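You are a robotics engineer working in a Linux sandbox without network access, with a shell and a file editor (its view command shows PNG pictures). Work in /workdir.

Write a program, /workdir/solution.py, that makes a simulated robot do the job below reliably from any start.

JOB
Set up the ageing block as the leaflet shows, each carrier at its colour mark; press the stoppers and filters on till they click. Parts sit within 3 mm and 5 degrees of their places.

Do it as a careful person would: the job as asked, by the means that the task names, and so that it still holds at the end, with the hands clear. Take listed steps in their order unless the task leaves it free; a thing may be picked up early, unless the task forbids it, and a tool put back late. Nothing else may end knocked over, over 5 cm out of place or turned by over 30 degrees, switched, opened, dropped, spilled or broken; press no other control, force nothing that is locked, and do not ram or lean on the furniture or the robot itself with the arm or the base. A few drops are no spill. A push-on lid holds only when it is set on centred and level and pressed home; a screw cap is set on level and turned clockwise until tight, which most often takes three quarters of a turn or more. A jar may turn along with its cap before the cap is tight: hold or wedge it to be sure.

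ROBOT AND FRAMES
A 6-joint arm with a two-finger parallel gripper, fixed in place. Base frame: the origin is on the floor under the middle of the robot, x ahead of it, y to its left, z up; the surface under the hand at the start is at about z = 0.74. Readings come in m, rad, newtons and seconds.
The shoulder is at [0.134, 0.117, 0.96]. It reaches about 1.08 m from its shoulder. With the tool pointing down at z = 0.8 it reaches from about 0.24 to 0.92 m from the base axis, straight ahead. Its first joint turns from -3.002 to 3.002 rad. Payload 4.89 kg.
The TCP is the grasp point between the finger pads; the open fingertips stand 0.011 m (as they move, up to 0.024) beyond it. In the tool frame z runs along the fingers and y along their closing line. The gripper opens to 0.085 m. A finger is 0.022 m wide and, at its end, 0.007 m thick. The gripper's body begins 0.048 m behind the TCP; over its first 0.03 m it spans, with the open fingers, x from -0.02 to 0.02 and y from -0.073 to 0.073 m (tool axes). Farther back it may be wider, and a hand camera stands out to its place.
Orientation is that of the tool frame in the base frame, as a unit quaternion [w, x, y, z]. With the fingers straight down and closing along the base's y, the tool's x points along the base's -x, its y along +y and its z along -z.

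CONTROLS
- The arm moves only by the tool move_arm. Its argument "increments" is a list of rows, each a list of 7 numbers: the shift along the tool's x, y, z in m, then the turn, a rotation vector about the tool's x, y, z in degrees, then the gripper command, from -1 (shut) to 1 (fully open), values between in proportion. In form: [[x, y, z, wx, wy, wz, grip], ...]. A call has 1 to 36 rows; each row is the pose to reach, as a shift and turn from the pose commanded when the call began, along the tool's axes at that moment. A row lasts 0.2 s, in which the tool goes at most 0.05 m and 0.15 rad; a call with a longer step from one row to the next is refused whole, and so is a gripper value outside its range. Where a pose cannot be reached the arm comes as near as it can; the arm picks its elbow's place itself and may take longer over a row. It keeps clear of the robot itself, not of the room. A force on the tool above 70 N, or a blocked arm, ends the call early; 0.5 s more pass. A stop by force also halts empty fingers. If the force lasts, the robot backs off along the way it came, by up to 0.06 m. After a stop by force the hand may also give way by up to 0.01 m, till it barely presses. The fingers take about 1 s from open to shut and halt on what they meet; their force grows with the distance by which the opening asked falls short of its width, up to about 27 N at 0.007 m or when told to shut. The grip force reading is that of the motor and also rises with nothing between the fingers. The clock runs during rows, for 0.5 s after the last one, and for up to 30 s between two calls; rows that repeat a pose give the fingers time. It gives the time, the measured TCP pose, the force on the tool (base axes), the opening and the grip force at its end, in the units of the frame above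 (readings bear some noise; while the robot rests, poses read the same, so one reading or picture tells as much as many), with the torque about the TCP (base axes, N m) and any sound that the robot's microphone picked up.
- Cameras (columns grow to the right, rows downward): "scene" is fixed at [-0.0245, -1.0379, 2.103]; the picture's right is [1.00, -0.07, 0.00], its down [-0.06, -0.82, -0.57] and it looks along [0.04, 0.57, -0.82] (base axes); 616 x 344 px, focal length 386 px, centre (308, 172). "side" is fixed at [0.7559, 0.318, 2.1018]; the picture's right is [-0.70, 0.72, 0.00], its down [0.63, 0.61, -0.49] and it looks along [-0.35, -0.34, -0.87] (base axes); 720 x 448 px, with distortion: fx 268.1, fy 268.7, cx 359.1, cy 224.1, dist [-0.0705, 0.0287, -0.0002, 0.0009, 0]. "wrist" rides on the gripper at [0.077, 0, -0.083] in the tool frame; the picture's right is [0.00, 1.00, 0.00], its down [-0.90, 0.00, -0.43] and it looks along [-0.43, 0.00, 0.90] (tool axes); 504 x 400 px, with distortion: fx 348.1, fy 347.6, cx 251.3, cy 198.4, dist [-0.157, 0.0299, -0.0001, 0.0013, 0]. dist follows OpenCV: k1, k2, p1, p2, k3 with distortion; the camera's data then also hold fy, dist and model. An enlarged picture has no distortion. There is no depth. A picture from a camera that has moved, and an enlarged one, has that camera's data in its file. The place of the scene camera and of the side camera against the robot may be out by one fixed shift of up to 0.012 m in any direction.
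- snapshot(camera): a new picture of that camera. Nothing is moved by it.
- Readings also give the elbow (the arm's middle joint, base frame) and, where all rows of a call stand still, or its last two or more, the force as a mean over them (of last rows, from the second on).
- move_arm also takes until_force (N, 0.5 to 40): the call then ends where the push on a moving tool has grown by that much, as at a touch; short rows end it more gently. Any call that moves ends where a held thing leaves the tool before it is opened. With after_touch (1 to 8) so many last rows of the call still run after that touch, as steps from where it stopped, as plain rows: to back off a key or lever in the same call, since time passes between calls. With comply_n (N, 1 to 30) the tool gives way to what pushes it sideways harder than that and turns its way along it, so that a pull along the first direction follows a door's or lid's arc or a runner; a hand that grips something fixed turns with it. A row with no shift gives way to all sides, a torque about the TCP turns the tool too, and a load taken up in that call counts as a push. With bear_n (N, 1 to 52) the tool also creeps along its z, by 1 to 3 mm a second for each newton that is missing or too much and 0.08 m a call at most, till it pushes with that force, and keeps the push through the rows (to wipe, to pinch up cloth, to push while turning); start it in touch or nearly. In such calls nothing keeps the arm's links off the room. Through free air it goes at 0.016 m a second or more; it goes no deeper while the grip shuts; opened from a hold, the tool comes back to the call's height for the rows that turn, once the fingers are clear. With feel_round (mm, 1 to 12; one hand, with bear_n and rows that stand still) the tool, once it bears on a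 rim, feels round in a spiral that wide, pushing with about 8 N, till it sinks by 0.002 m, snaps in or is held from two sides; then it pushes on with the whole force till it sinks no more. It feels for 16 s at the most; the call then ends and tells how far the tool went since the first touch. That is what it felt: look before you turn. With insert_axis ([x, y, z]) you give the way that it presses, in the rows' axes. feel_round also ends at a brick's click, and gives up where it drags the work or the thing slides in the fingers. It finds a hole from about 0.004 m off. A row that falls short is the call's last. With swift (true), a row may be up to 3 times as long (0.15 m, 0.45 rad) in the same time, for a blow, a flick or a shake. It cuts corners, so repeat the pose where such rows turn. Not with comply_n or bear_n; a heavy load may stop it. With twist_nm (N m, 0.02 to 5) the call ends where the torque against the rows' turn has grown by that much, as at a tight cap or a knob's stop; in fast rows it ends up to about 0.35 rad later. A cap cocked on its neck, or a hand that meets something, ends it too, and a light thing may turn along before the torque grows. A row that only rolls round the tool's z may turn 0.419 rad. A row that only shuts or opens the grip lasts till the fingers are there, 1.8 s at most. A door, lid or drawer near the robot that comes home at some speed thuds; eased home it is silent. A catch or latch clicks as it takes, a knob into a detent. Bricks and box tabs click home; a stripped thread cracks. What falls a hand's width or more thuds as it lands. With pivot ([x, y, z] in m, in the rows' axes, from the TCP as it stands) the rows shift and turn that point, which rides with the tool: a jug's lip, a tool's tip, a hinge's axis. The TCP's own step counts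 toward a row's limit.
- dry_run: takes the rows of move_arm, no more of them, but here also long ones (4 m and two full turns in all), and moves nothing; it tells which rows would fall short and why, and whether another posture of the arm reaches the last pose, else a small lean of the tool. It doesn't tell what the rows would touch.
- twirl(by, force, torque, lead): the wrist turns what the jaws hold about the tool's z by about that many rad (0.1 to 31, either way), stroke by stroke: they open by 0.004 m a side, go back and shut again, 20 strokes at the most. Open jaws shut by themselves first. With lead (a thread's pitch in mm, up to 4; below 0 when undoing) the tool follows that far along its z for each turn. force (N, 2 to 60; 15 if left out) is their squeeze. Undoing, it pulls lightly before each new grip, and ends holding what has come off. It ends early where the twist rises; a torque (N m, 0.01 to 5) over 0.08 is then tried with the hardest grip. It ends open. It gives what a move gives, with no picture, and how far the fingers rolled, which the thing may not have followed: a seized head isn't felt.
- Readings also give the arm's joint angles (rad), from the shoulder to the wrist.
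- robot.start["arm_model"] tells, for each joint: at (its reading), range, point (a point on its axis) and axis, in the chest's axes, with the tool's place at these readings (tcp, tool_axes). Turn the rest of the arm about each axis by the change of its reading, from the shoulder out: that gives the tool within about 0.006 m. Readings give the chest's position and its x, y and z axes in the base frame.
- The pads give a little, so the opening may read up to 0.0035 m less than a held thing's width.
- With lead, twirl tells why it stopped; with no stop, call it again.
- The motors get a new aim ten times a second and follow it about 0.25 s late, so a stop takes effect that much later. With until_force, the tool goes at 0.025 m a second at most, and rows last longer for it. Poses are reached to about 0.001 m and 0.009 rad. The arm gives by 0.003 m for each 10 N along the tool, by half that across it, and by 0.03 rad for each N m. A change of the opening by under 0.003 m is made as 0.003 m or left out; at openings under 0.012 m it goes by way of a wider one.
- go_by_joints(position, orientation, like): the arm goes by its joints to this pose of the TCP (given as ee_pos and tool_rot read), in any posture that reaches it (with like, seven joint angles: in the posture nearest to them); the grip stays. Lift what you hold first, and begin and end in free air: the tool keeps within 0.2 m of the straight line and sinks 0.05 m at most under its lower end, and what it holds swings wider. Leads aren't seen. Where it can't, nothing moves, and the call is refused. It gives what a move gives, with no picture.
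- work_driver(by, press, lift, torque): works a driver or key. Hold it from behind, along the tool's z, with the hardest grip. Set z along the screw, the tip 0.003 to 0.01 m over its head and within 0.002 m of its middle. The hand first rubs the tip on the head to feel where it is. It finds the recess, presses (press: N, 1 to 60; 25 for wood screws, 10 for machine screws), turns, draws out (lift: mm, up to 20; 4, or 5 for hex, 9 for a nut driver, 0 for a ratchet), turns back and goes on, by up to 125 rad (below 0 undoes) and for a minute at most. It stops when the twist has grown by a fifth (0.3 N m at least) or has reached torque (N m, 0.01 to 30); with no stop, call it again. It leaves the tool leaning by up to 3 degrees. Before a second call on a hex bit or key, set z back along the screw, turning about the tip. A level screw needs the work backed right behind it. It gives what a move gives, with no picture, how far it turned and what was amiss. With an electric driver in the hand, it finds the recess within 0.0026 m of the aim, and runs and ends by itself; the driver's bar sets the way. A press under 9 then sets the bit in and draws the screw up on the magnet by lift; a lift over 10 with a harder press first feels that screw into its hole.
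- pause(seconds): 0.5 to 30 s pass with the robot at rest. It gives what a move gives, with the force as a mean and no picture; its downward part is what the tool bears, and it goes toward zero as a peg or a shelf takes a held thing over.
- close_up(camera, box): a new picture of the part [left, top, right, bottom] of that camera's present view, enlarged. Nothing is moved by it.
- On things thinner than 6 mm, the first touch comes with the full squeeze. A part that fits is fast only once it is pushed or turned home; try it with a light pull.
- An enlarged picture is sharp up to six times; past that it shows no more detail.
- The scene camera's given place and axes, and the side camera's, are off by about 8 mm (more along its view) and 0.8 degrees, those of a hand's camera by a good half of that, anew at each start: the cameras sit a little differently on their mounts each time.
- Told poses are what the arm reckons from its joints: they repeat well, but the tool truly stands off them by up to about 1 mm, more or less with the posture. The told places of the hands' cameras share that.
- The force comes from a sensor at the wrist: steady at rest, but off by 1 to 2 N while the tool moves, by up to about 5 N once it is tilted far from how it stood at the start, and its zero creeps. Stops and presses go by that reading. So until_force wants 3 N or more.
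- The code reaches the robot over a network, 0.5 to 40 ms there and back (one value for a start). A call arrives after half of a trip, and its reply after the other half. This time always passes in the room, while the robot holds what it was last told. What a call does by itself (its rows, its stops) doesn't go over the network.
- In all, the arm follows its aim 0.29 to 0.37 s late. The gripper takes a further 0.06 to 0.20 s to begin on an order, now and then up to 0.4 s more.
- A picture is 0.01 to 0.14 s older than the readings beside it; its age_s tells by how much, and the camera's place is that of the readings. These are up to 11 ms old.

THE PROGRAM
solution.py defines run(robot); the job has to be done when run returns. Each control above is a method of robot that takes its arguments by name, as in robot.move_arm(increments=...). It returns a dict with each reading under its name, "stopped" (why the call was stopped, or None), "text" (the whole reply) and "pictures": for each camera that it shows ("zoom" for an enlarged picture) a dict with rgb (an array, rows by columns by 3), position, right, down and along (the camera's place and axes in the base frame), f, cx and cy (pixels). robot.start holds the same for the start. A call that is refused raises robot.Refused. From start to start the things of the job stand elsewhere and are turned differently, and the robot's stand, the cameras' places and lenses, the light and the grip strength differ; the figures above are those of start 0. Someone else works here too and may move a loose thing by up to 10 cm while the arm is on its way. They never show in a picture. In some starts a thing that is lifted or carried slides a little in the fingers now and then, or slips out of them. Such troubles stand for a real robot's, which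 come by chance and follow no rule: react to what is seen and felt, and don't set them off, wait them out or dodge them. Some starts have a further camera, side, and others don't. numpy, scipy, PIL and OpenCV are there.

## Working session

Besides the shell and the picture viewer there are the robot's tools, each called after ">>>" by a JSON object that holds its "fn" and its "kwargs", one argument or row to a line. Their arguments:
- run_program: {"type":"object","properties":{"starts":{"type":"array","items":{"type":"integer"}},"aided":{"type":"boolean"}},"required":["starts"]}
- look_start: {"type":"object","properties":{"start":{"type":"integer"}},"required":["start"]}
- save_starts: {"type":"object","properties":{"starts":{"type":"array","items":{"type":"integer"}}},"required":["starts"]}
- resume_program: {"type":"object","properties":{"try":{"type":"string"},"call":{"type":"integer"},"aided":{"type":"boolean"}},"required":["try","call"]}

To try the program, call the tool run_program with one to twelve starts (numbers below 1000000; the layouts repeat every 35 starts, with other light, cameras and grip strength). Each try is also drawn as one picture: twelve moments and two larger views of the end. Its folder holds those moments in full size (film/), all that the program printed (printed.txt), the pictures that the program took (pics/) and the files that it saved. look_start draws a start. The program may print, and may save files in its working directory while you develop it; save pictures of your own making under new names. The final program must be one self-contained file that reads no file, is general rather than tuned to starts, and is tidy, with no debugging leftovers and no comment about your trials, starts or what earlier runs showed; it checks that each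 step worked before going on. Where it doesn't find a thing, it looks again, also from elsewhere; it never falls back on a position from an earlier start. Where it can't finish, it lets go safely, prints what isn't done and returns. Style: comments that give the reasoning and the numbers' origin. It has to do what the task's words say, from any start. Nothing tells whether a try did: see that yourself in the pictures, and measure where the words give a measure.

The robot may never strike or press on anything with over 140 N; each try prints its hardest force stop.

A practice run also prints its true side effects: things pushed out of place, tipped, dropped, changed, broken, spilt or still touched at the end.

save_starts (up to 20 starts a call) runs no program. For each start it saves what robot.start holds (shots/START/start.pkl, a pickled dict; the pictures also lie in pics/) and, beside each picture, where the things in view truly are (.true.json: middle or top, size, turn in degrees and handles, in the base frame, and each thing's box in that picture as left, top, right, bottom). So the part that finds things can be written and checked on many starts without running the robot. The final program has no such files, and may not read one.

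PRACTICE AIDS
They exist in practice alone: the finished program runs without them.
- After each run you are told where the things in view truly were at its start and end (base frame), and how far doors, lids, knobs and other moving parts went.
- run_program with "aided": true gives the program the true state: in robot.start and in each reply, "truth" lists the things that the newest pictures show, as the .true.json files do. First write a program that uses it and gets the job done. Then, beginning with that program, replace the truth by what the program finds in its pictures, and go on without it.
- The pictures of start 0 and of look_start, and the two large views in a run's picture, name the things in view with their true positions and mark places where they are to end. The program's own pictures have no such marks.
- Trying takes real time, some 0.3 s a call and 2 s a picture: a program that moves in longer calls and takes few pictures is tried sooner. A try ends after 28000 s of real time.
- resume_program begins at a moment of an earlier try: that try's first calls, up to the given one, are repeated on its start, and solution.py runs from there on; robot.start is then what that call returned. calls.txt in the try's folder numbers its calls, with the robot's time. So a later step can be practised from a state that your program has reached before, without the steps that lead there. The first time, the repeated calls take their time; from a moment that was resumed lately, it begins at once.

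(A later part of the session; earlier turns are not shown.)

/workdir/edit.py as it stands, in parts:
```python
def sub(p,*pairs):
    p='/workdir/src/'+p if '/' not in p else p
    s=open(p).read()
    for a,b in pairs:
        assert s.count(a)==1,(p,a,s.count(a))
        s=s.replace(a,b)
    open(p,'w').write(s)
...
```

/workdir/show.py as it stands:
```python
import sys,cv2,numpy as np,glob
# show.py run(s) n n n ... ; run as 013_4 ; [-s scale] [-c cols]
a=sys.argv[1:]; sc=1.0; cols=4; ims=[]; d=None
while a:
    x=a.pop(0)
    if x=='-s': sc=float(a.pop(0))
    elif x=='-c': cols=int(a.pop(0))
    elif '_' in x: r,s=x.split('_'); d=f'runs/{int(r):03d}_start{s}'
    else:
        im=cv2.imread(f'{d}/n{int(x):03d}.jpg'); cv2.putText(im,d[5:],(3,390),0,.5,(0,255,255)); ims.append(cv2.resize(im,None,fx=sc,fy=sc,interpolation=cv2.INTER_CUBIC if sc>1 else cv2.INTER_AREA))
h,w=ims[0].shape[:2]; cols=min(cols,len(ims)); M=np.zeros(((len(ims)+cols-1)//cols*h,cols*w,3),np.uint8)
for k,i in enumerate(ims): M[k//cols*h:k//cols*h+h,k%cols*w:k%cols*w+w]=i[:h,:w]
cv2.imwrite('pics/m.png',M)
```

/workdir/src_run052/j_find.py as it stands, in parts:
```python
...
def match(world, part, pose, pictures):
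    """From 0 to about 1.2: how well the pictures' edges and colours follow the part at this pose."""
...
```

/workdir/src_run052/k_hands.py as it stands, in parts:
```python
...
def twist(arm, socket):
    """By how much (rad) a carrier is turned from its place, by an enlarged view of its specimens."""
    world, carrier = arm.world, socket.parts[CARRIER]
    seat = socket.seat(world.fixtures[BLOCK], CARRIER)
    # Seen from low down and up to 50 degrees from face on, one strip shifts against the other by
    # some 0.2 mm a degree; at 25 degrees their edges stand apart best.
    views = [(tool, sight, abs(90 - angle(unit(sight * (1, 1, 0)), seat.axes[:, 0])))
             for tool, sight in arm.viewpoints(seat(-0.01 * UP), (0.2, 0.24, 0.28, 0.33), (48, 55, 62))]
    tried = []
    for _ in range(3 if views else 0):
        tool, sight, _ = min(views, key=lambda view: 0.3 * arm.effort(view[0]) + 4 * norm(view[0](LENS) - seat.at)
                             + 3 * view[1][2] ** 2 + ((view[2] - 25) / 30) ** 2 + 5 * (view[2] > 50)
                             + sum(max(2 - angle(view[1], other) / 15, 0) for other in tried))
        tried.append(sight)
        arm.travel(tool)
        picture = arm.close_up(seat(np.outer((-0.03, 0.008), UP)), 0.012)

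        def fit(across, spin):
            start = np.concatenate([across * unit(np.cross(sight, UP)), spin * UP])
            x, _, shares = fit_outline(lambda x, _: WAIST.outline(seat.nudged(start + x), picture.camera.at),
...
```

```bash
cd /workdir; grep -h twist runs/052_start4283/log.txt; grep -h twist runs/052_start4865/log.txt;  grep -h twist runs/052_start4458/log.txt; grep -h twist runs/052_start4522/log.txt | head -3; N=$(grep -h twist runs/052_start4283/log.txt | sed -n '5,8p' | grep -o 'n0[0-9]*' | tr -d n | tr '\n' ' '); python show.py -c 2 -s 1.4 52_4283 $N
```

```text
568 twist 1.027 0.8167 [-2.078 -1.221  0.138] 62 24.76 [n026]
632 twist 0.3174 0.7465 [-1.531 -0.492  0.119] 62 21.17 [n032]
694 twist 0.09775 0.8275 [ 1.441 -1.401  0.153] 62 22.87 [n038]
750 twist 1.039 0.8227 [-0.344 -1.872  0.281] 62 35.24 [n045]
813 twist 0.4689 0.8388 [-0.28  -1.233 -0.007] 62 18.83 [n052]
868 twist -9.315 0.7612 [0.569 0.109 0.111] 62 42.87 [n059]
889 twist 9.052 0.8162 [-0.283 -0.739  0.271] 62 22.87 [n061]
910 twist -0.1868 0.7773 [-0.532 -1.085  0.064] 62 22.87 [n063]
1056 twist 0.9294 0.8474 [ 0.11  -1.45   0.197] 62 15.24 [n070]
1109 twist 0.3657 0.7288 [ 0.044 -0.009  0.245] 62 21.17 [n076]
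1158 twist -0.607 0.8167 [0.536 0.025 0.408] 62 22.87 [n082]
664 twist -0.08397 0.6705 [-1.099  0.013  0.313] 62 26.71 [n028]
724 twist 0.9516 0.5473 [-0.447 -0.101 -0.976] 62 28.95 [n034]
729 twist 1.081 0.6635 [-0.932 -0.095  0.47 ] 62 31.05 [n035]
789 twist 0.1299 0.64 [ 0.391 -0.346  0.45 ] 62 15.27 [n041]
857 twist -0.2697 0.6288 [-0.744  0.462  0.471] 62 26.71 [n048]
926 twist 1.133 0.6871 [-0.914  0.657  0.411] 62 31.05 [n055]
1084 twist 4.99 0.6053 [ 0.735 -0.01   0.358] 62 15.27 [n063]
1105 twist 0.8082 0.6016 [ 0.788 -0.286  0.38 ] 62 24.73 [n065]
1162 twist -0.3138 0.6315 [ 0.032 -1.216  0.398] 62 26.71 [n071]
1218 twist 1.056 0.6395 [-0.558  0.289  0.322] 62 11.05 [n077]
1274 twist 0.5894 0.6442 [ 0.741 -0.326  0.287] 62 15.27 [n083]
579 twist 2.036 0.7041 [-1.514 -1.119  0.405] 62 24.79 [n026]
645 twist 0.5043 0.63 [-2.283 -1.2    0.233] 62 21.19 [n032]
710 twist 4.069 0.6704 [-1.714 -1.13   0.423] 62 17.16 [n038]
730 twist -0.6611 0.6901 [-1.976 -0.47   0.187] 62 22.84 [n040]
793 twist 3.424 0.7425 [0.471 0.106 0.374] 62 15.21 [n047]
816 twist 0.3269 0.7165 [ 0.907 -0.141  0.349] 62 35.21 [n049]
877 twist 0.08943 0.7213 [-1.235 -0.565  0.277] 62 18.81 [n056]
937 twist 0.5 0.668 [-1.374 -0.431  0.456] 62 22.84 [n063]
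994 twist 0.3054 0.7299 [ 0.694 -0.43   0.435] 62 35.21 [n069]
1047 twist 0.1802 0.7281 [-0.367 -0.418  0.33 ] 62 18.81 [n075]
1099 twist 0.3428 0.6765 [-0.35  -1.184  0.329] 62 22.84 [n081]
744 twist 5.009 0.7784 [-0.768  1.773 -0.56 ] 62 28.83 [n031]
762 twist 0.3239 0.7786 [-0.117  3.013 -0.56 ] 62 28.83 [n033]
822 twist 0.5685 0.7341 [-2.285  1.196 -0.401] 62 27.06 [n039]
```

View /workdir/pics/m.png

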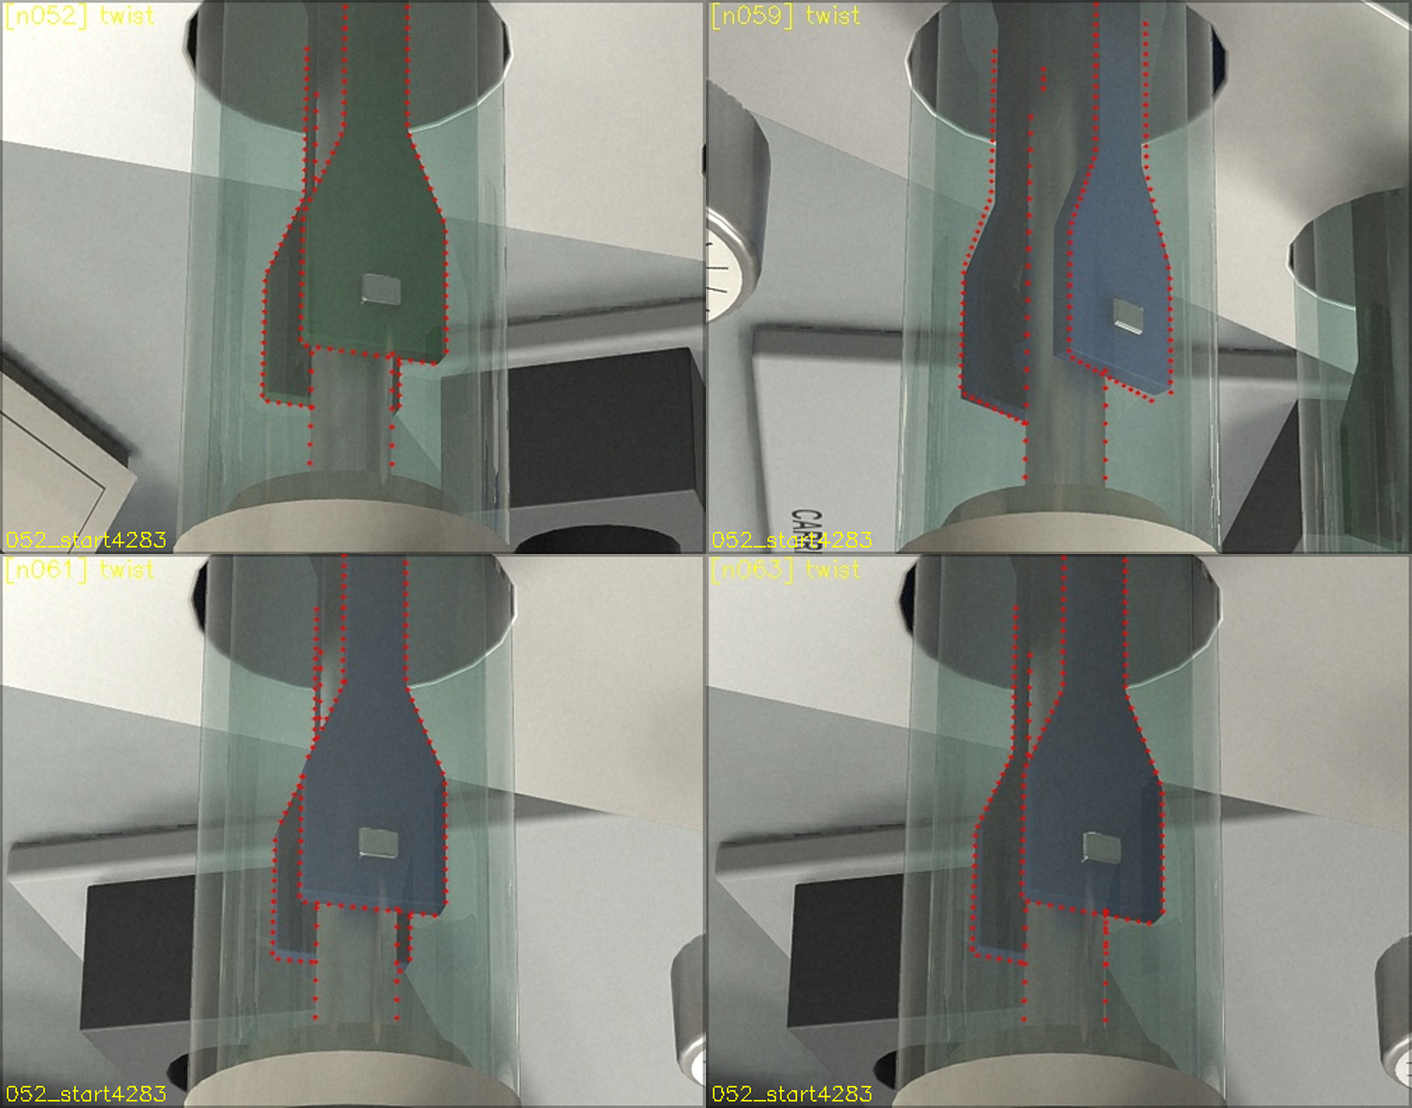

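```bash
cd /workdir; python - <<'E'
import glob,re,numpy as np
R=[]
for f in sorted(glob.glob('runs/04[1-9]_*/log.txt')+glob.glob('runs/05*/log.txt')):
    for l in open(f):
        m=re.match(r'\d+ twist (\S+) (\S+) \[.*?\] (\S+) (\S+)',l)
        if m: R.append([float(v) for v in m.groups()]+[f.split('/')[1],l.split()[-1]])
A=np.array([r[:4] for r in R])
for lo,hi in ((0,8),(8,14),(14,20),(20,30),(30,37),(37,45),(45,90)):
    k=(A[:,3]>=lo)&(A[:,3]<hi)
    if k.any(): print(lo,hi,k.sum(),'share',A[k,1].mean().round(2),'median|t|',np.median(abs(A[k,0])).round(2),'>2.5:',np.round(A[k,0][abs(A[k,0])>2.5],1))
print(np.unique(A[:,2],return_counts=True))
E
grep -n "def viewpoints" -A28 src/f_motion.py
```

```text
8 14 15 share 0.79 median|t| 0.53 >2.5: [-7.8]
14 20 67 share 0.79 median|t| 0.48 >2.5: [4.1 3.4 3.5 5. ]
20 30 215 share 0.78 median|t| 0.41 >2.5: [ 2.6 -7.7  9.1  5. ]
30 37 64 share 0.8 median|t| 0.49 >2.5: [10.6]
37 45 2 share 0.77 median|t| 4.86 >2.5: [-9.3]
(array([62.]), array([363]))
205:    def viewpoints(self, target, distances, slants=(15, 27, 39, 51, 62), yaws=span(-100, 100, 20)):
206-        """Free poses that look at target: (tool pose, direction of sight) for each."""
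207-        distance, slant, yaw = grid(distances, slants, yaws).T
208-        yaw = bearing(target) + np.radians(yaw)
209-        sight = hand_axes(yaw, slant)[..., 2]
210-        axes = hand_axes(yaw, slant + AIM_HIGH - LENS_LEAN)
211-        at = target - distance[:, None] * sight - axes @ LENS
212-        q, fits = inverse(at, axes)
213-        fits[fits] = (self.clearance(q[fits]) > 0.025) & (self.lowest(q[fits]) > 0.885)
214-        return [(Pose(a, b), s) for a, b, s in zip(at[fits], axes[fits], sight[fits])]
215-
216-    def effort(self, pose):
217-        """How far the joints have to turn to get there."""
218-        return np.abs(inverse(pose.at, pose.axes)[0] - self.joints) @ EFFORT
219-
```

```bash
cd /workdir; cat > /tmp/e.py <<'E'
import sys; sys.path.insert(0,'/workdir')
from edit import *
sub('k_hands.py',("((view[2] - 25) / 30) ** 2 + 5 * (view[2] > 50)","((view[2] - 25) / 20) ** 2 + 5 * (view[2] > 37)"),
('''    # Seen from low down and up to 50 degrees from face on, one strip shifts against the other by
    # some 0.2 mm a degree; at 25 degrees their edges stand apart best.
''','''    # Seen from low down, one strip shifts against the other by some 0.2 mm a degree. At 25 degrees from
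    # face on their edges stand apart best; past 37 a strip's narrow face adds edges that mislead.
'''))
E
python /tmp/e.py; ./build.sh drv/log.py; echo ok
```

```text
ok
```

>>> {"fn": "run_program", "kwargs": {
  "starts": [5251,5252,5253,5254,5265,5266,5267,5268]
}}

```text
start 5251: the program ran to its end; ended at 1091 s after 544 calls; force stops 0; side effects: none; picture: runs/053_start5251/film.png
truly, at the start (base frame, m): ageing block middle [0.816, -0.118, 0.768], turned -90.0 degrees; ageing tube middle [0.912, 0.044, 0.795], turned 18.0 degrees; specimen carrier middle [0.815, -0.367, 0.823], turned -90.0 degrees; ageing tube middle [0.699, 0.013, 0.795], turned -156.0 degrees; specimen carrier middle [0.815, -0.437, 0.823], turned -90.0 degrees; ageing tube middle [0.684, -0.178, 0.795], turned 92.0 degrees; specimen carrier middle [0.815, -0.297, 0.823], turned -90.0 degrees; dial thermometer middle [0.639, -0.301, 0.749], turned 171.0 degrees; bored stopper middle [0.654, 0.078, 0.754], turned -165.0 degrees; air filter middle [0.725, -0.513, 0.76], turned -137.0 degrees; bored stopper middle [0.642, 0.244, 0.754], turned 118.0 degrees; air filter middle [0.641, -0.447, 0.752], turned -65.0 degrees; bored stopper middle [0.69, -0.08, 0.754], turned 20.0 degrees; air filter middle [0.779, -0.523, 0.76], turned 68.0 degrees; brown kit box right lid wing middle [0.682, 0.427, 0.741], turned to 0.0 degrees (shut 90.0, open 0.0); brown kit box lid flap middle [0.79, 0.327, 0.741], turned to 0.0 degrees (shut 90.0, open 0.0)
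truly, at the end (base frame, m): ageing block middle [0.816, -0.118, 0.768], turned -90.0 degrees; ageing tube middle [0.815, -0.036, 0.807], turned 13.0 degrees; specimen carrier middle [0.816, -0.036, 0.831], turned -89.0 degrees; ageing tube middle [0.816, -0.155, 0.807], turned -172.0 degrees; specimen carrier middle [0.815, -0.096, 0.831], turned -89.0 degrees; ageing tube middle [0.816, -0.096, 0.807], turned 106.0 degrees; specimen carrier middle [0.817, -0.156, 0.831], turned -90.0 degrees; dial thermometer middle [0.817, -0.208, 0.795], turned 42.0 degrees; bored stopper middle [0.815, -0.036, 0.862], turned -172.0 degrees; air filter middle [0.816, -0.036, 0.906], turned -106.0 degrees; bored stopper middle [0.816, -0.096, 0.862], turned 90.0 degrees; air filter middle [0.815, -0.096, 0.906], turned -35.0 degrees; bored stopper middle [0.816, -0.155, 0.862], turned 20.0 degrees; air filter middle [0.817, -0.156, 0.906], turned 92.0 degrees; brown kit box right lid wing middle [0.682, 0.427, 0.741], turned to 0.0 degrees (shut 90.0, open 0.0); brown kit box lid flap middle [0.79, 0.327, 0.741], turned to 0.0 degrees (shut 90.0, open 0.0)
truly, parts that move: brown kit box right lid wing turns from 90 (shut) to 0 (open) degrees: 0 at the start, 0 to 0 on the way, 0 at the end; brown kit box lid flap turns from 90 (shut) to 0 (open) degrees: 0 at the start, 0 to 0 on the way, 0 at the end; brown kit box lid turns from 90 (shut) to 0 (open) degrees: 0 at the start, 0 to 0 on the way, 0 at the end
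All is set up.

start 5252: the program ran to its end; ended at 1126 s after 545 calls; force stops 0; side effects: none; picture: runs/053_start5252/film.png
truly, at the start (base frame, m): ageing block middle [0.854, -0.159, 0.768], turned 86.0 degrees; ageing tube middle [0.7, -0.067, 0.795], turned -99.0 degrees; specimen carrier middle [0.803, -0.41, 0.823], turned -90.0 degrees; ageing tube middle [0.7, -0.14, 0.795], turned -88.0 degrees; specimen carrier middle [0.803, -0.48, 0.823], turned -90.0 degrees; ageing tube middle [0.749, -0.228, 0.795], turned -24.0 degrees; specimen carrier middle [0.803, -0.34, 0.823], turned -90.0 degrees; dial thermometer middle [0.994, -0.453, 0.749], turned -86.0 degrees; bored stopper middle [0.632, 0.173, 0.754], turned 123.0 degrees; air filter middle [0.759, -0.477, 0.76], turned -57.0 degrees; bored stopper middle [0.64, 0.056, 0.754], turned -94.0 degrees; air filter middle [0.882, -0.338, 0.752], turned 54.0 degrees; bored stopper middle [0.684, -0.227, 0.754], turned -177.0 degrees; air filter middle [0.737, -0.335, 0.76], turned -146.0 degrees; tube board middle [0.77, 0.112, 0.759], turned -90.0 degrees; brown kit box lid flap middle [0.79, 0.277, 0.741], turned to 0.0 degrees (shut 90.0, open 0.0)
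truly, at the end (base frame, m): ageing block middle [0.854, -0.159, 0.768], turned 86.0 degrees; ageing tube middle [0.857, -0.122, 0.807], turned -96.0 degrees; specimen carrier middle [0.849, -0.24, 0.831], turned 86.0 degrees; ageing tube middle [0.852, -0.182, 0.807], turned -84.0 degrees; specimen carrier middle [0.852, -0.181, 0.831], turned 85.0 degrees; ageing tube middle [0.849, -0.241, 0.807], turned -20.0 degrees; specimen carrier middle [0.858, -0.123, 0.831], turned 86.0 degrees; dial thermometer middle [0.859, -0.069, 0.796], turned -22.0 degrees; bored stopper middle [0.857, -0.122, 0.862], turned 95.0 degrees; air filter middle [0.857, -0.122, 0.906], turned -31.0 degrees; bored stopper middle [0.849, -0.241, 0.862], turned -112.0 degrees; air filter middle [0.852, -0.181, 0.906], turned 65.0 degrees; bored stopper middle [0.852, -0.182, 0.862], turned -169.0 degrees; air filter middle [0.849, -0.241, 0.906], turned -121.0 degrees; tube board middle [0.77, 0.112, 0.759], turned -90.0 degrees; brown kit box lid flap middle [0.79, 0.277, 0.741], turned to 0.0 degrees (shut 90.0, open 0.0)
truly, parts that move: brown kit box lid flap turns from 90 (shut) to 0 (open) degrees: 0 at the start, 0 to 0 on the way, 0 at the end; brown kit box right lid wing turns from 90 (shut) to 0 (open) degrees: 0 at the start, 0 to 0 on the way, 0 at the end; brown kit box lid turns from 90 (shut) to 0 (open) degrees: 0 at the start, 0 to 0 on the way, 0 at the end
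All is set up.

start 5253: the program ran to its end; ended at 1298 s after 622 calls; force stops 0; side effects: none; picture: runs/053_start5253/film.png
truly, at the start (base frame, m): ageing block middle [0.738, -0.254, 0.768], turned -82.0 degrees; ageing tube middle [0.8, 0.043, 0.782], turned -94.0 degrees; specimen carrier middle [0.7, -0.534, 0.823], turned -87.0 degrees; ageing tube middle [0.548, 0.04, 0.795], turned -175.0 degrees; specimen carrier middle [0.703, -0.603, 0.823], turned -87.0 degrees; ageing tube middle [0.518, -0.062, 0.756], turned 90.0 degrees; specimen carrier middle [0.696, -0.464, 0.823], turned -87.0 degrees; dial thermometer middle [0.619, -0.522, 0.757], turned -77.0 degrees; bored stopper middle [0.643, 0.069, 0.762], turned 48.0 degrees; air filter middle [0.593, -0.692, 0.76], turned 174.0 degrees; bored stopper middle [0.601, -0.218, 0.754], turned 26.0 degrees; air filter middle [0.783, -0.693, 0.752], turned 169.0 degrees; bored stopper middle [0.627, -0.002, 0.762], turned 104.0 degrees; air filter middle [0.791, -0.488, 0.752], turned -59.0 degrees; tube board middle [0.67, 0.012, 0.759], turned -90.0 degrees; ageing leaflet middle [0.939, -0.282, 0.873], turned -88.0 degrees
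truly, at the end (base frame, m): ageing block middle [0.738, -0.254, 0.768], turned -82.0 degrees; ageing tube middle [0.736, -0.233, 0.807], turned -134.0 degrees; specimen carrier middle [0.726, -0.174, 0.831], turned -81.0 degrees; ageing tube middle [0.726, -0.174, 0.807], turned 170.0 degrees; specimen carrier middle [0.736, -0.232, 0.831], turned -82.0 degrees; ageing tube middle [0.744, -0.292, 0.807], turned 62.0 degrees; specimen carrier middle [0.744, -0.292, 0.831], turned -82.0 degrees; dial thermometer middle [0.751, -0.343, 0.796], turned 53.0 degrees; bored stopper middle [0.726, -0.174, 0.862], turned 38.0 degrees; air filter middle [0.726, -0.174, 0.906], turned -147.0 degrees; bored stopper middle [0.736, -0.233, 0.862], turned 31.0 degrees; air filter middle [0.744, -0.292, 0.906], turned -175.0 degrees; bored stopper middle [0.744, -0.292, 0.862], turned 75.0 degrees; air filter middle [0.736, -0.232, 0.906], turned -43.0 degrees; tube board middle [0.67, 0.012, 0.759], turned -90.0 degrees; ageing leaflet middle [0.939, -0.282, 0.873], turned -88.0 degrees
truly, parts that move: brown kit box left lid wing turns from 90 (shut) to 0 (open) degrees: 0 at the start, 0 to 0 on the way, 0 at the end; brown kit box lid turns from 90 (shut) to 0 (open) degrees: 0 at the start, 0 to 0 on the way, 0 at the end; brown kit box lid flap turns from 90 (shut) to 0 (open) degrees: 0 at the start, 0 to 0 on the way, 0 at the end; brown kit box right lid wing turns from 90 (shut) to 0 (open) degrees: 0 at the start, 0 to 0 on the way, 0 at the end
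stopper for bore 3: the stopper didn't come up (stopped in row 3: the held thing left the tool; the commanded pose is now the measured one)
All is set up.

start 5254: the program ran to its end; ended at 1044 s after 526 calls; force stops 0; side effects: none; picture: runs/053_start5254/film.png
truly, at the start (base frame, m): ageing block middle [0.758, 0.198, 0.768], turned -92.0 degrees; ageing tube middle [0.625, 0.223, 0.795], turned -34.0 degrees; specimen carrier middle [0.715, -0.067, 0.823], turned -90.0 degrees; ageing tube middle [0.594, 0.281, 0.795], turned 3.0 degrees; specimen carrier middle [0.715, -0.137, 0.823], turned -90.0 degrees; ageing tube middle [0.558, 0.343, 0.795], turned -124.0 degrees; specimen carrier middle [0.715, 0.003, 0.823], turned -90.0 degrees; dial thermometer middle [0.53, -0.064, 0.749], turned 15.0 degrees; bored stopper middle [0.792, 0.427, 0.754], turned -154.0 degrees; air filter middle [0.845, -0.213, 0.752], turned -160.0 degrees; bored stopper middle [0.664, 0.541, 0.762], turned 32.0 degrees; air filter middle [0.554, -0.17, 0.752], turned 173.0 degrees; bored stopper middle [0.628, 0.083, 0.754], turned -81.0 degrees; air filter middle [0.856, -0.111, 0.752], turned -49.0 degrees
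truly, at the end (base frame, m): ageing block middle [0.758, 0.198, 0.768], turned -92.0 degrees; ageing tube middle [0.757, 0.16, 0.807], turned -44.0 degrees; specimen carrier middle [0.761, 0.28, 0.831], turned -91.0 degrees; ageing tube middle [0.761, 0.28, 0.807], turned 1.0 degrees; specimen carrier middle [0.759, 0.22, 0.831], turned -92.0 degrees; ageing tube middle [0.759, 0.221, 0.807], turned -141.0 degrees; specimen carrier middle [0.757, 0.159, 0.831], turned -91.0 degrees; dial thermometer middle [0.755, 0.107, 0.796], turned 143.0 degrees; bored stopper middle [0.757, 0.16, 0.862], turned -168.0 degrees; air filter middle [0.761, 0.28, 0.906], turned -124.0 degrees; bored stopper middle [0.759, 0.221, 0.862], turned 14.0 degrees; air filter middle [0.757, 0.159, 0.906], turned -150.0 degrees; bored stopper middle [0.761, 0.28, 0.862], turned -53.0 degrees; air filter middle [0.759, 0.22, 0.906], turned -27.0 degrees
truly, parts that move: brown kit box right lid wing turns from 90 (shut) to 0 (open) degrees: 0 at the start, 0 to 0 on the way, 0 at the end; brown kit box lid flap turns from 90 (shut) to 0 (open) degrees: 0 at the start, 0 to 0 on the way, 0 at the end
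All is set up.

start 5265: the program ran to its end; ended at 1125 s after 558 calls; force stops 0; side effects: none; picture: runs/053_start5265/film.png
truly, at the start (base frame, m): ageing block middle [0.733, -0.247, 0.768], turned -92.0 degrees; ageing tube middle [0.54, 0.067, 0.795], turned -94.0 degrees; specimen carrier middle [0.667, -0.511, 0.823], turned -89.0 degrees; ageing tube middle [0.543, 0.009, 0.795], turned -136.0 degrees; specimen carrier middle [0.668, -0.581, 0.823], turned -89.0 degrees; ageing tube middle [0.595, -0.17, 0.795], turned -76.0 degrees; specimen carrier middle [0.666, -0.441, 0.823], turned -89.0 degrees; dial thermometer middle [0.758, -0.423, 0.749], turned 76.0 degrees; bored stopper middle [0.65, 0.011, 0.762], turned -170.0 degrees; air filter middle [0.795, -0.574, 0.752], turned -61.0 degrees; bored stopper middle [0.584, -0.332, 0.754], turned -66.0 degrees; air filter middle [0.755, -0.486, 0.752], turned -102.0 degrees; bored stopper middle [0.533, -0.093, 0.754], turned -49.0 degrees; air filter middle [0.78, -0.662, 0.752], turned -6.0 degrees; carrier board middle [0.623, -0.542, 0.759], turned -89.0 degrees; ageing leaflet middle [0.933, -0.29, 0.873], turned -94.0 degrees
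truly, at the end (base frame, m): ageing block middle [0.733, -0.247, 0.768], turned -92.0 degrees; ageing tube middle [0.734, -0.226, 0.807], turned -118.0 degrees; specimen carrier middle [0.737, -0.167, 0.831], turned -92.0 degrees; ageing tube middle [0.736, -0.166, 0.807], turned -145.0 degrees; specimen carrier middle [0.734, -0.227, 0.831], turned -92.0 degrees; ageing tube middle [0.732, -0.285, 0.807], turned -85.0 degrees; specimen carrier middle [0.731, -0.286, 0.831], turned -91.0 degrees; dial thermometer middle [0.73, -0.337, 0.795], turned 5.0 degrees; bored stopper middle [0.732, -0.285, 0.862], turned 171.0 degrees; air filter middle [0.734, -0.227, 0.906], turned -37.0 degrees; bored stopper middle [0.736, -0.166, 0.862], turned -46.0 degrees; air filter middle [0.737, -0.167, 0.906], turned -82.0 degrees; bored stopper middle [0.734, -0.226, 0.862], turned -54.0 degrees; air filter middle [0.731, -0.286, 0.906], turned 14.0 degrees; carrier board middle [0.623, -0.542, 0.759], turned -89.0 degrees; ageing leaflet middle [0.933, -0.29, 0.873], turned -94.0 degrees
truly, parts that move: brown kit box left lid wing turns from 90 (shut) to 0 (open) degrees: 0 at the start, 0 to 0 on the way, 0 at the end; brown kit box lid turns from 90 (shut) to 0 (open) degrees: 0 at the start, 0 to 0 on the way, 0 at the end; brown kit box lid flap turns from 90 (shut) to 0 (open) degrees: 0 at the start, 0 to 0 on the way, 0 at the end; brown kit box right lid wing turns from 90 (shut) to 0 (open) degrees: 0 at the start, 0 to 0 on the way, 0 at the end
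All is set up.

start 5266: the program ran to its end; ended at 2312 s after 1070 calls; force stops 0; side effects: at filter on the floor; picture: runs/053_start5266/film.png
truly, at the start (base frame, m): ageing block middle [0.662, 0.046, 0.768], turned 164.0 degrees; ageing tube middle [0.742, 0.178, 0.795], turned 142.0 degrees; specimen carrier middle [0.715, -0.167, 0.823], turned -90.0 degrees; ageing tube middle [0.509, 0.433, 0.756], turned -88.0 degrees; specimen carrier middle [0.715, -0.237, 0.823], turned -90.0 degrees; ageing tube middle [0.546, 0.326, 0.795], turned -162.0 degrees; specimen carrier middle [0.715, -0.097, 0.823], turned -90.0 degrees; dial thermometer middle [0.804, -0.287, 0.749], turned 42.0 degrees; bored stopper middle [0.78, 0.354, 0.754], turned 79.0 degrees; air filter middle [0.887, -0.171, 0.752], turned -56.0 degrees; bored stopper middle [0.617, 0.178, 0.754], turned 118.0 degrees; air filter middle [0.657, -0.22, 0.76], turned 76.0 degrees; bored stopper middle [0.77, 0.422, 0.756], turned 16.0 degrees; air filter middle [0.536, -0.13, 0.752], turned -164.0 degrees; tube board middle [0.67, 0.362, 0.759], turned -90.0 degrees
truly, at the end (base frame, m): ageing block middle [0.662, 0.046, 0.768], turned 164.0 degrees; ageing tube middle [0.683, 0.039, 0.807], turned 134.0 degrees; specimen carrier middle [0.741, 0.022, 0.831], turned 162.0 degrees; ageing tube middle [0.625, 0.056, 0.807], turned -20.0 degrees; specimen carrier middle [0.684, 0.038, 0.831], turned 164.0 degrees; ageing tube middle [0.741, 0.022, 0.807], turned 167.0 degrees; specimen carrier middle [0.625, 0.056, 0.831], turned 164.0 degrees; dial thermometer middle [0.576, 0.07, 0.796], turned 178.0 degrees; bored stopper middle [0.683, 0.039,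 0.862], turned -1.0 degrees; air filter middle [0.684, 0.039, 0.906], turned -43.0 degrees; bored stopper middle [0.741, 0.022, 0.862], turned 104.0 degrees; air filter middle [0.409, 0.087, 0.011], turned -69.0 degrees; bored stopper middle [0.625, 0.056, 0.862], turned -92.0 degrees; air filter middle [0.741, 0.022, 0.906], turned -144.0 degrees; tube board middle [0.67, 0.362, 0.759], turned -90.0 degrees
truly, parts that move: brown kit box right lid wing turns from 90 (shut) to 0 (open) degrees: 0 at the start, 0 to 0 on the way, 0 at the end; brown kit box lid flap turns from 90 (shut) to 0 (open) degrees: 0 at the start, 0 to 0 on the way, 0 at the end; brown kit box right back ear turns from 90 (shut) to 0 (open) degrees: 0 at the start, 0 to 0 on the way, 0 at the end; brown kit box left lid wing turns from 90 (shut) to 0 (open) degrees: 0 at the start, 0 to 0 on the way, 0 at the end; brown kit box left back ear turns from 90 (shut) to 0 (open) degrees: 0 at the start, 0 to 0 on the way, 0 at the end; brown kit box back wall turns from 90 (shut) to 0 (open) degrees: -0 at the start, -0 to -0 on the way, -0 at the end; brown kit box lid turns from 90 (shut) to 0 (open) degrees: 0 at the start, 0 to 0 on the way, 0 at the end; bag sealer arm turns from 0 (shut) to 20 (open) degrees: -0 at the start, -0 to -0 on the way, -0 at the end
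filter for bore 2: the arm was stopped on its way (stopped in row 11: the held thing left the tool; the commanded pose is now the measured one)
filter for bore 3: no filter for it is to be seen
filter for bore 3: no filter for it is to be seen
filter for bore 3: no filter for it is to be seen
filter for bore 3: no filter for it is to be seen
filter for bore 3: no filter for it is to be seen
filter for bore 3: no filter for it is to be seen
filter for bore 3: no filter for it is to be seen
filter for bore 3: no filter for it is to be seen
filter for bore 3: no filter for it is to be seen
filter for bore 3: no filter for it is to be seen
Not done: filter in bore 3

start 5267: the program ran to its end; ended at 1264 s after 600 calls; force stops 0; side effects: none; picture: runs/053_start5267/film.png
truly, at the start (base frame, m): ageing block middle [0.8, -0.211, 0.768], turned -80.0 degrees; ageing tube middle [0.89, 0.036, 0.795], turned 11.0 degrees; specimen carrier middle [0.815, -0.467, 0.823], turned -90.0 degrees; ageing tube middle [0.74, 0.126, 0.803], turned 139.0 degrees; specimen carrier middle [0.815, -0.537, 0.823], turned -90.0 degrees; ageing tube middle [0.65, -0.311, 0.795], turned -86.0 degrees; specimen carrier middle [0.815, -0.397, 0.823], turned -90.0 degrees; dial thermometer middle [0.641, -0.427, 0.749], turned 24.0 degrees; bored stopper middle [0.655, 0.051, 0.754], turned -107.0 degrees; air filter middle [0.714, -0.622, 0.76], turned -98.0 degrees; bored stopper middle [0.645, -0.135, 0.754], turned 8.0 degrees; air filter middle [0.874, -0.422, 0.752], turned 149.0 degrees; bored stopper middle [0.96, -0.013, 0.754], turned 121.0 degrees; air filter middle [0.893, -0.493, 0.752], turned -179.0 degrees
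truly, at the end (base frame, m): ageing block middle [0.8, -0.211, 0.768], turned -80.0 degrees; ageing tube middle [0.797, -0.189, 0.807], turned -4.0 degrees; specimen carrier middle [0.786, -0.13, 0.831], turned -79.0 degrees; ageing tube middle [0.786, -0.131, 0.807], turned 119.0 degrees; specimen carrier middle [0.798, -0.19, 0.831], turned -80.0 degrees; ageing tube middle [0.808, -0.248, 0.807], turned -79.0 degrees; specimen carrier middle [0.808, -0.248, 0.831], turned -79.0 degrees; dial thermometer middle [0.816, -0.3, 0.796], turned -39.0 degrees; bored stopper middle [0.786, -0.131, 0.862], turned -120.0 degrees; air filter middle [0.808, -0.248, 0.906], turned -28.0 degrees; bored stopper middle [0.797, -0.189, 0.862], turned 9.0 degrees; air filter middle [0.786, -0.13, 0.906], turned 160.0 degrees; bored stopper middle [0.808, -0.248, 0.862], turned 101.0 degrees; air filter middle [0.798, -0.19, 0.906], turned -162.0 degrees
truly, parts that move: brown kit box right lid wing turns from 90 (shut) to 0 (open) degrees: 0 at the start, 0 to 0 on the way, 0 at the end; brown kit box lid turns from 90 (shut) to 0 (open) degrees: 0 at the start, 0 to 0 on the way, 0 at the end; brown kit box lid flap turns from 90 (shut) to 0 (open) degrees: 0 at the start, 0 to 0 on the way, 0 at the end
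filter for bore 1: the arm was stopped on its way (stopped in row 13: the held thing left the tool; the commanded pose is now the measured one)
All is set up.

start 5268: the program ran to its end; ended at 1094 s after 536 calls; force stops 0; side effects: none; picture: runs/053_start5268/film.png
truly, at the start (base frame, m): ageing block middle [0.791, -0.205, 0.768], turned -93.0 degrees; ageing tube middle [0.663, 0.145, 0.795], turned 21.0 degrees; specimen carrier middle [0.807, -0.472, 0.823], turned -90.0 degrees; ageing tube middle [0.643, -0.057, 0.795], turned 6.0 degrees; specimen carrier middle [0.807, -0.542, 0.823], turned -90.0 degrees; ageing tube middle [0.733, 0.136, 0.803], turned 0.0 degrees; specimen carrier middle [0.808, -0.402, 0.823], turned -90.0 degrees; dial thermometer middle [0.638, -0.652, 0.749], turned 151.0 degrees; bored stopper middle [0.677, -0.22, 0.754], turned 157.0 degrees; air filter middle [0.809, -0.707, 0.752], turned 170.0 degrees; bored stopper middle [0.635, -0.005, 0.754], turned -83.0 degrees; air filter middle [0.634, -0.502, 0.752], turned -170.0 degrees; bored stopper middle [0.882, -0.029, 0.756], turned 78.0 degrees; air filter middle [0.876, -0.394, 0.752], turned 54.0 degrees
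truly, at the end (base frame, m): ageing block middle [0.791, -0.205, 0.768], turned -93.0 degrees; ageing tube middle [0.792, -0.183, 0.807], turned -5.0 degrees; specimen carrier middle [0.797, -0.123, 0.831], turned -93.0 degrees; ageing tube middle [0.788, -0.243, 0.807], turned -6.0 degrees; specimen carrier middle [0.792, -0.183, 0.831], turned -93.0 degrees; ageing tube middle [0.797, -0.123, 0.807], turned -18.0 degrees; specimen carrier middle [0.788, -0.244, 0.831], turned -94.0 degrees; dial thermometer middle [0.785, -0.295, 0.795], turned 108.0 degrees; bored stopper middle [0.792, -0.183, 0.862], turned 162.0 degrees; air filter middle [0.788, -0.244, 0.906], turned -171.0 degrees; bored stopper middle [0.797, -0.123, 0.862], turned -86.0 degrees; air filter middle [0.797, -0.123, 0.906], turned -135.0 degrees; bored stopper middle [0.788, -0.243, 0.862], turned 156.0 degrees; air filter middle [0.792, -0.183, 0.906], turned 66.0 degrees
truly, parts that move: brown kit box right lid wing turns from 90 (shut) to 0 (open) degrees: 0 at the start, 0 to 0 on the way, 0 at the end; brown kit box lid turns from 90 (shut) to 0 (open) degrees: 0 at the start, 0 to 0 on the way, 0 at the end; brown kit box lid flap turns from 90 (shut) to 0 (open) degrees: 0 at the start, 0 to 0 on the way, 0 at the end
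All is set up.
```

```bash
cd /workdir; grep -n -B12 -A8 "TROUBLE the arm was stopped" runs/053_start5266/log.txt | cut -c1-190; grep -h -E "left the tool" runs/0[345]*/log.txt | grep '!!' | sed 's/stopped in //; s/: the held thing left the tool//; s/; the commanded pose is now the measured one//' | wc -l; cat src/f_motion.py
```

```text
142-968 held filter 0.766 [-0.013  0.211  0.281] [ 0.037  0.483 -0.015] first 0.766 other 0.7935 [n062]
143-968 target 0.9198 [-0.699  0.241  0.   ] [ 0.121 -0.288] [n063]
144-981 !! snap stopped in row 10: the force on the tool changed by as much as was asked; the commanded pose now lies on the row's line, as far along as the tool got [0.741 0.023 0.93 ] 0.02
145-981 push 15 0.2075 [-0.5  0.6 -0.6] 0.0235 True 
146-990 sits filter [0.903 0.895] [-0.45  -0.44   0.312] 0.17 [n064]
147-992 twist -1.183 0.7694 [-0.155  0.602 -0.221] 62 28.2 [n065]
148-1002 inspect filter 1.207 [ 0.657 -0.221  0.761] 0.3306 0.0006962 
149-1002 plan filter 0.004295 True 0 0.3306 2.598e-05 
150-1006 hover filter [0.916] 0.0004243 True [n066]
151-1010 grip filter 0.0235 0.024 0 37.1 [-0.2 -0.2  0.2] 
152-1010 taken filter 0.7652 [-0.664 -1.062 -0.013] [0.331 0.002 0.083] [0.006 0.   ] [n067]
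153-1016 !! thud, thud stopped in row 11: the held thing left the tool; the commanded pose is now the measured one [ 0.687 -0.001  0.988] 0 
154:1016 TROUBLE the arm was stopped on its way (stopped in row 11: the held thing left the tool; the commanded pose is now the measured one) 
155-1017 !! thud, thud None [ 0.687 -0.001  0.988] 0 
156-1051 doubtful filter 0.7201 [ 0.711 -0.664  0.752] 
157-1081 inspect filter 0.521 [ 0.7   -0.664  0.753] 60.39 0.02228 
158-1081 doubtful filter 0.656 [ 0.675 -0.664  0.753] 
159-1090 inspect filter 0.5016 [ 0.67  -0.661  0.749] 67.71 0.02436 
160-1090 doubtful filter 0.484 [0.36  0.611 0.752] 
161-1108 inspect filter 0.1492 [0.354 0.615 0.751] 62.81 0.01684 
162-1108 doubtful filter 0.4663 [ 0.596 -0.404  0.752] 
12

# ---------------------------------------------------------------- moving and looking

class Trouble(Exception):
    """A step that didn't work and may be tried again."""


# A fit to a useless picture may end in a numerical error; that is a failed step like any other.
MISHAPS = (Trouble, ValueError, IndexError, cv2.error)
OPEN = 0.085
# Moves across the bench pass above this height: the finished block's filters reach 0.92.
CRUISE = 0.95
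# The wrist camera in the tool frame, and its lean toward the fingers (from the robot's data).
LENS, LENS_LEAN = np.array([0.077, 0.0, -0.083]), 25.5
# What is looked at is put this many degrees above the picture's middle, clear of the fingers.
AIM_HIGH = 9.5
# How much a turn of each joint counts in choosing among poses.
EFFORT = np.array([1, 1, 0.7, 0.4, 0.4, 0.3])


def hand_axes(yaw, lean):
    """Fingers down, leaning by lean (degrees) toward yaw (rad), the camera on the other side."""
    lean = np.radians(lean)
    z = np.sin(lean)[..., None] * level(yaw) - np.cos(lean)[..., None] * UP
    return frame(z, level(yaw + np.pi / 2))


def bearing(point):
    return np.arctan2(point[1] - SHOULDER[1], point[0] - SHOULDER[0])


class Arm:
    def __init__(self, robot, world):
        self.robot, self.world = robot, world
        self.reading = robot.start
        # The camera's shift and turn on its mount, then how far each joint stands off its reading.
        self.errors = np.zeros(12)
        # The camera's latest data, and the opening last asked of the fingers.
        self.lens, self.asked = None, OPEN
        # The part in the fingers, its pose in the tool frame, the grip, and its apparent size and squash.
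        self.held, self.hold, self.grip, self.looks = None, None, None, None
        self.clicked = False

    @property
    def told(self):
        w, x, y, z = self.reading["tool_rot"]
        return Pose(self.reading["ee_pos"], Rotation.from_quat([x, y, z, w]).as_matrix())

    @property
    def pose(self):
        return strayed(self.told, self.errors[6:])

    @property
    def joints(self):
        return np.delete(self.reading["joint angles"], 2)

    @property
    def opening(self):
        return self.reading["opening"]

    @property
    def force(self):
        return np.array(self.reading["contact_force"])

    def load(self):
        """Spheres over the held part, in the tool frame."""
        if self.held is None:
            return None
        spheres = self.held.kind.spheres()
        return np.column_stack([self.hold(spheres[:, :3]), spheres[:, 3]])

    def rows(self, poses, rest=1, **options):
        """One call of move_arm through these poses, reckoned from the present reading."""
        start, *aims = [strayed(pose, -self.errors[6:]) for pose in (self.pose, *poses)]
        grip = 2 * self.asked / OPEN - 1
        steps = [start.inverse() * aim for aim in aims]
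        rows = [[*map(float, step.at), *map(float, np.degrees(rotvec(step.axes))), float(grip)] for step in steps]
        try:
            self.reading = self.robot.move_arm(increments=rows + rows[-1:] * rest, **options)
        except self.robot.Refused as refusal:
            raise Trouble(f"a move was refused ({refusal})")
        self.clicked |= any(word in str(self.reading.get("heard")) for word in ("snap", "click"))
        return self.reading["stopped"]

    def follow(self, poses, **options):
        """Goes through poses in calls of at most 34 rows and well under half a turn."""
        while poses:
            turned = [norm(rotvec(self.pose.axes.T @ pose.axes)) > 2.6 for pose in poses[:34]]
            count = max(turned.index(True), 1) if any(turned) else 34
            # Each call begins from a reading, which may be a little off the last row; a row may
            # go 0.05 m and 0.15 rad at most.
            first = self.between(self.pose, poses[0], 0.049, 0.147)
            if self.rows(first + poses[1:count], **options):
                return self.reading["stopped"]
            poses = poses[count:]
        return None

    @staticmethod
    def between(start, goal, step=0.04, swing=0.12):
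        shift, spin = goal.at - start.at, rotvec(goal.axes @ start.axes.T)
        count = int(np.ceil(max(norm(shift) / step, norm(spin) / swing, 1e-6)))
        return [start.nudged(np.concatenate([shift, spin]) * k / count) for k in range(1, count + 1)]

    def line(self, goal, step=0.03, **options):
        """Goes straight to goal; tells why it stopped short, if it did."""
        return self.follow(self.between(self.pose, goal, step), **options)

    def settle(self, goal, within=0.0003):
        """Takes out what is left between the reading and goal."""
        for _ in range(3):
            if norm(goal.at - self.pose.at) < within and norm(rotvec(goal.axes @ self.pose.axes.T)) < 0.003:
                break
            self.line(goal)

    def set_fingers(self, opening):
        self.asked = float(np.clip(opening, 0, OPEN))
        # A stop may come before the fingers are there.
        for _ in range(3):
            if not self.rows([self.pose], rest=2):
                break

    def lowest(self, q):
        at, axes, _ = forward(q)
        spheres = hand_spheres(round(self.opening, 3))
        spheres = spheres if self.held is None else np.vstack([spheres, self.load()])
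        return (at[:, None, 2] + axes[:, 2] @ spheres[:, :3].T - spheres[:, 3]).min(1)

    def clearance(self, q):
        return np.minimum(*self.world.room(q, round(self.opening, 3), (self.held,), self.load()))

    def raised(self, pose, height):
        """Joint angles for the pose lifted till the hand is above height, drawn in if out of reach."""
        q = inverse(pose.at, pose.axes)[0]
        lift = height - self.lowest(q[None])[0]
        ways, fits = inverse(pose.at + lift * UP - np.outer(span(0, 0.3, 0.01), level(bearing(pose.at))), pose.axes)
        return ways[fits.argmax()] if lift > 0 else q

    def route(self, goal):
        """The legs (up, across, down) of a way to goal as joint angles, at the least height that is clear."""
        def through(*corners):
            steps = [max(np.abs(b - a) @ [1, 1, 0.7, 0.3, 0.3, 0.15], 0.015) for a, b in zip(corners, corners[1:])]
            return np.vstack([a + (b - a) * span(0, 1, 0.015 / step)[:, None]
                              for a, b, step in zip(corners, corners[1:], steps)])

        start, end = inverse(self.pose.at, self.pose.axes)[0], inverse(goal.at, goal.axes)[0]
        ends = self.clearance(np.array([start, end]))
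        best = None
        for height in (BENCH, CRUISE, CRUISE + 0.06, CRUISE + 0.12, CRUISE + 0.2):
            # Turning the joints evenly bends the way, so the upright legs are pinned every 0.04 m.
            up, down = ([self.raised(pose, z) for z in span(BENCH, height, 0.04)] for pose in (self.pose, goal))
            legs = through(start, *up), through(up[-1], down[-1]), through(*down[::-1], end)
            path = np.vstack(legs)
            at = forward(path)[0]
            # Near its ends the way can't have more room than they have.
            wanted = np.minimum(0.03, np.minimum(ends[0] - 0.003 + 0.1 * norm(at - at[0]),
                                                 ends[1] - 0.003 + 0.1 * norm(at - at[-1])))
            short = (wanted - self.clearance(path)).max()
            # Things may have been moved, so a long way across never runs low.
            if norm(at[0, :2] - at[-1, :2]) > 0.1 or np.abs(end - start)[5] > 0.8:
                short = max(short, CRUISE - 0.03 - self.lowest(legs[1]).min())
            if best is None or short < best[0]:
                best = short, legs
            if short <= 0:
                break
        if best[0] > 0.02:
            raise Trouble("there is no clear way for the arm")
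        return [leg for leg in best[1] if np.ptp(leg, axis=0).max() > 0.01]

    def travel(self, goal):
        """Goes to goal through free air."""
        poses = [self.pose]
        for leg in self.route(goal):
            path = [Pose(at, axes) for at, axes in zip(*forward(leg)[:2])]
            # The arm follows 0.3 s late; a row at rest before each further leg keeps it from cutting the corner.
            poses += poses[1:][-1:]
            for here, then in zip(path, path[1:]):
                if norm(then.at - poses[-1].at) > 0.045 or norm(rotvec(then.axes @ poses[-1].axes.T)) > 0.135:
                    poses.append(here)
            poses.append(path[-1])
        stopped = self.follow(poses[1:] + [goal])
        if stopped:
            raise Trouble(f"the arm was stopped on its way ({stopped})")

    def snapshot(self):
        self.lens = self.robot.snapshot(camera="wrist")["pictures"]["wrist"]
        return Picture(self.lens, self.told, self.opening, self.errors)

    def close_up(self, points, margin):
        """An enlarged picture of these points with margin (m) around them."""
        lens, tool = self.lens, self.pose
        size = np.array(lens["rgb"].shape[1::-1])
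        camera = Pose(tool(LENS), tool.axes @ turn([0, -np.radians(LENS_LEAN), 0]) @ turn(np.pi / 2 * UP))
        local = (camera * Pose(self.errors[:3], turn(self.errors[3:6]))).inverse()(np.reshape(points, (-1, 3)))
        depth = np.maximum(local[:, 2:], 0.03)
        plane = np.clip(np.vstack([(local[:, :2] + sign * margin) / depth for sign in (-1, 1)]), -1, 1)
        distorted = plane * (1 + lens["dist"][0] * (plane ** 2).sum(1, keepdims=True))
        pixels = distorted * lens["f"] + (lens["cx"], lens["cy"])
        # Past six times an enlargement shows no more.
        half = size / 2 * np.clip((np.ptp(pixels, axis=0) / size).max(), 1 / 6, 1)
        middle = np.clip((pixels.min(0) + pixels.max(0)) / 2, half, size - half)
        box = [int(round(v)) for v in (*(middle - half), *(middle + half))]
        zoom = self.robot.close_up(camera="wrist", box=box)["pictures"]["zoom"]
        return Picture(zoom, self.told, self.opening, self.errors)

    def viewpoints(self, target, distances, slants=(15, 27, 39, 51, 62), yaws=span(-100, 100, 20)):
        """Free poses that look at target: (tool pose, direction of sight) for each."""
        distance, slant, yaw = grid(distances, slants, yaws).T
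        yaw = bearing(target) + np.radians(yaw)
        sight = hand_axes(yaw, slant)[..., 2]
        axes = hand_axes(yaw, slant + AIM_HIGH - LENS_LEAN)
        at = target - distance[:, None] * sight - axes @ LENS
        q, fits = inverse(at, axes)
        fits[fits] = (self.clearance(q[fits]) > 0.025) & (self.lowest(q[fits]) > 0.885)
        return [(Pose(a, b), s) for a, b, s in zip(at[fits], axes[fits], sight[fits])]

    def effort(self, pose):
        """How far the joints have to turn to get there."""
        return np.abs(inverse(pose.at, pose.axes)[0] - self.joints) @ EFFORT
```

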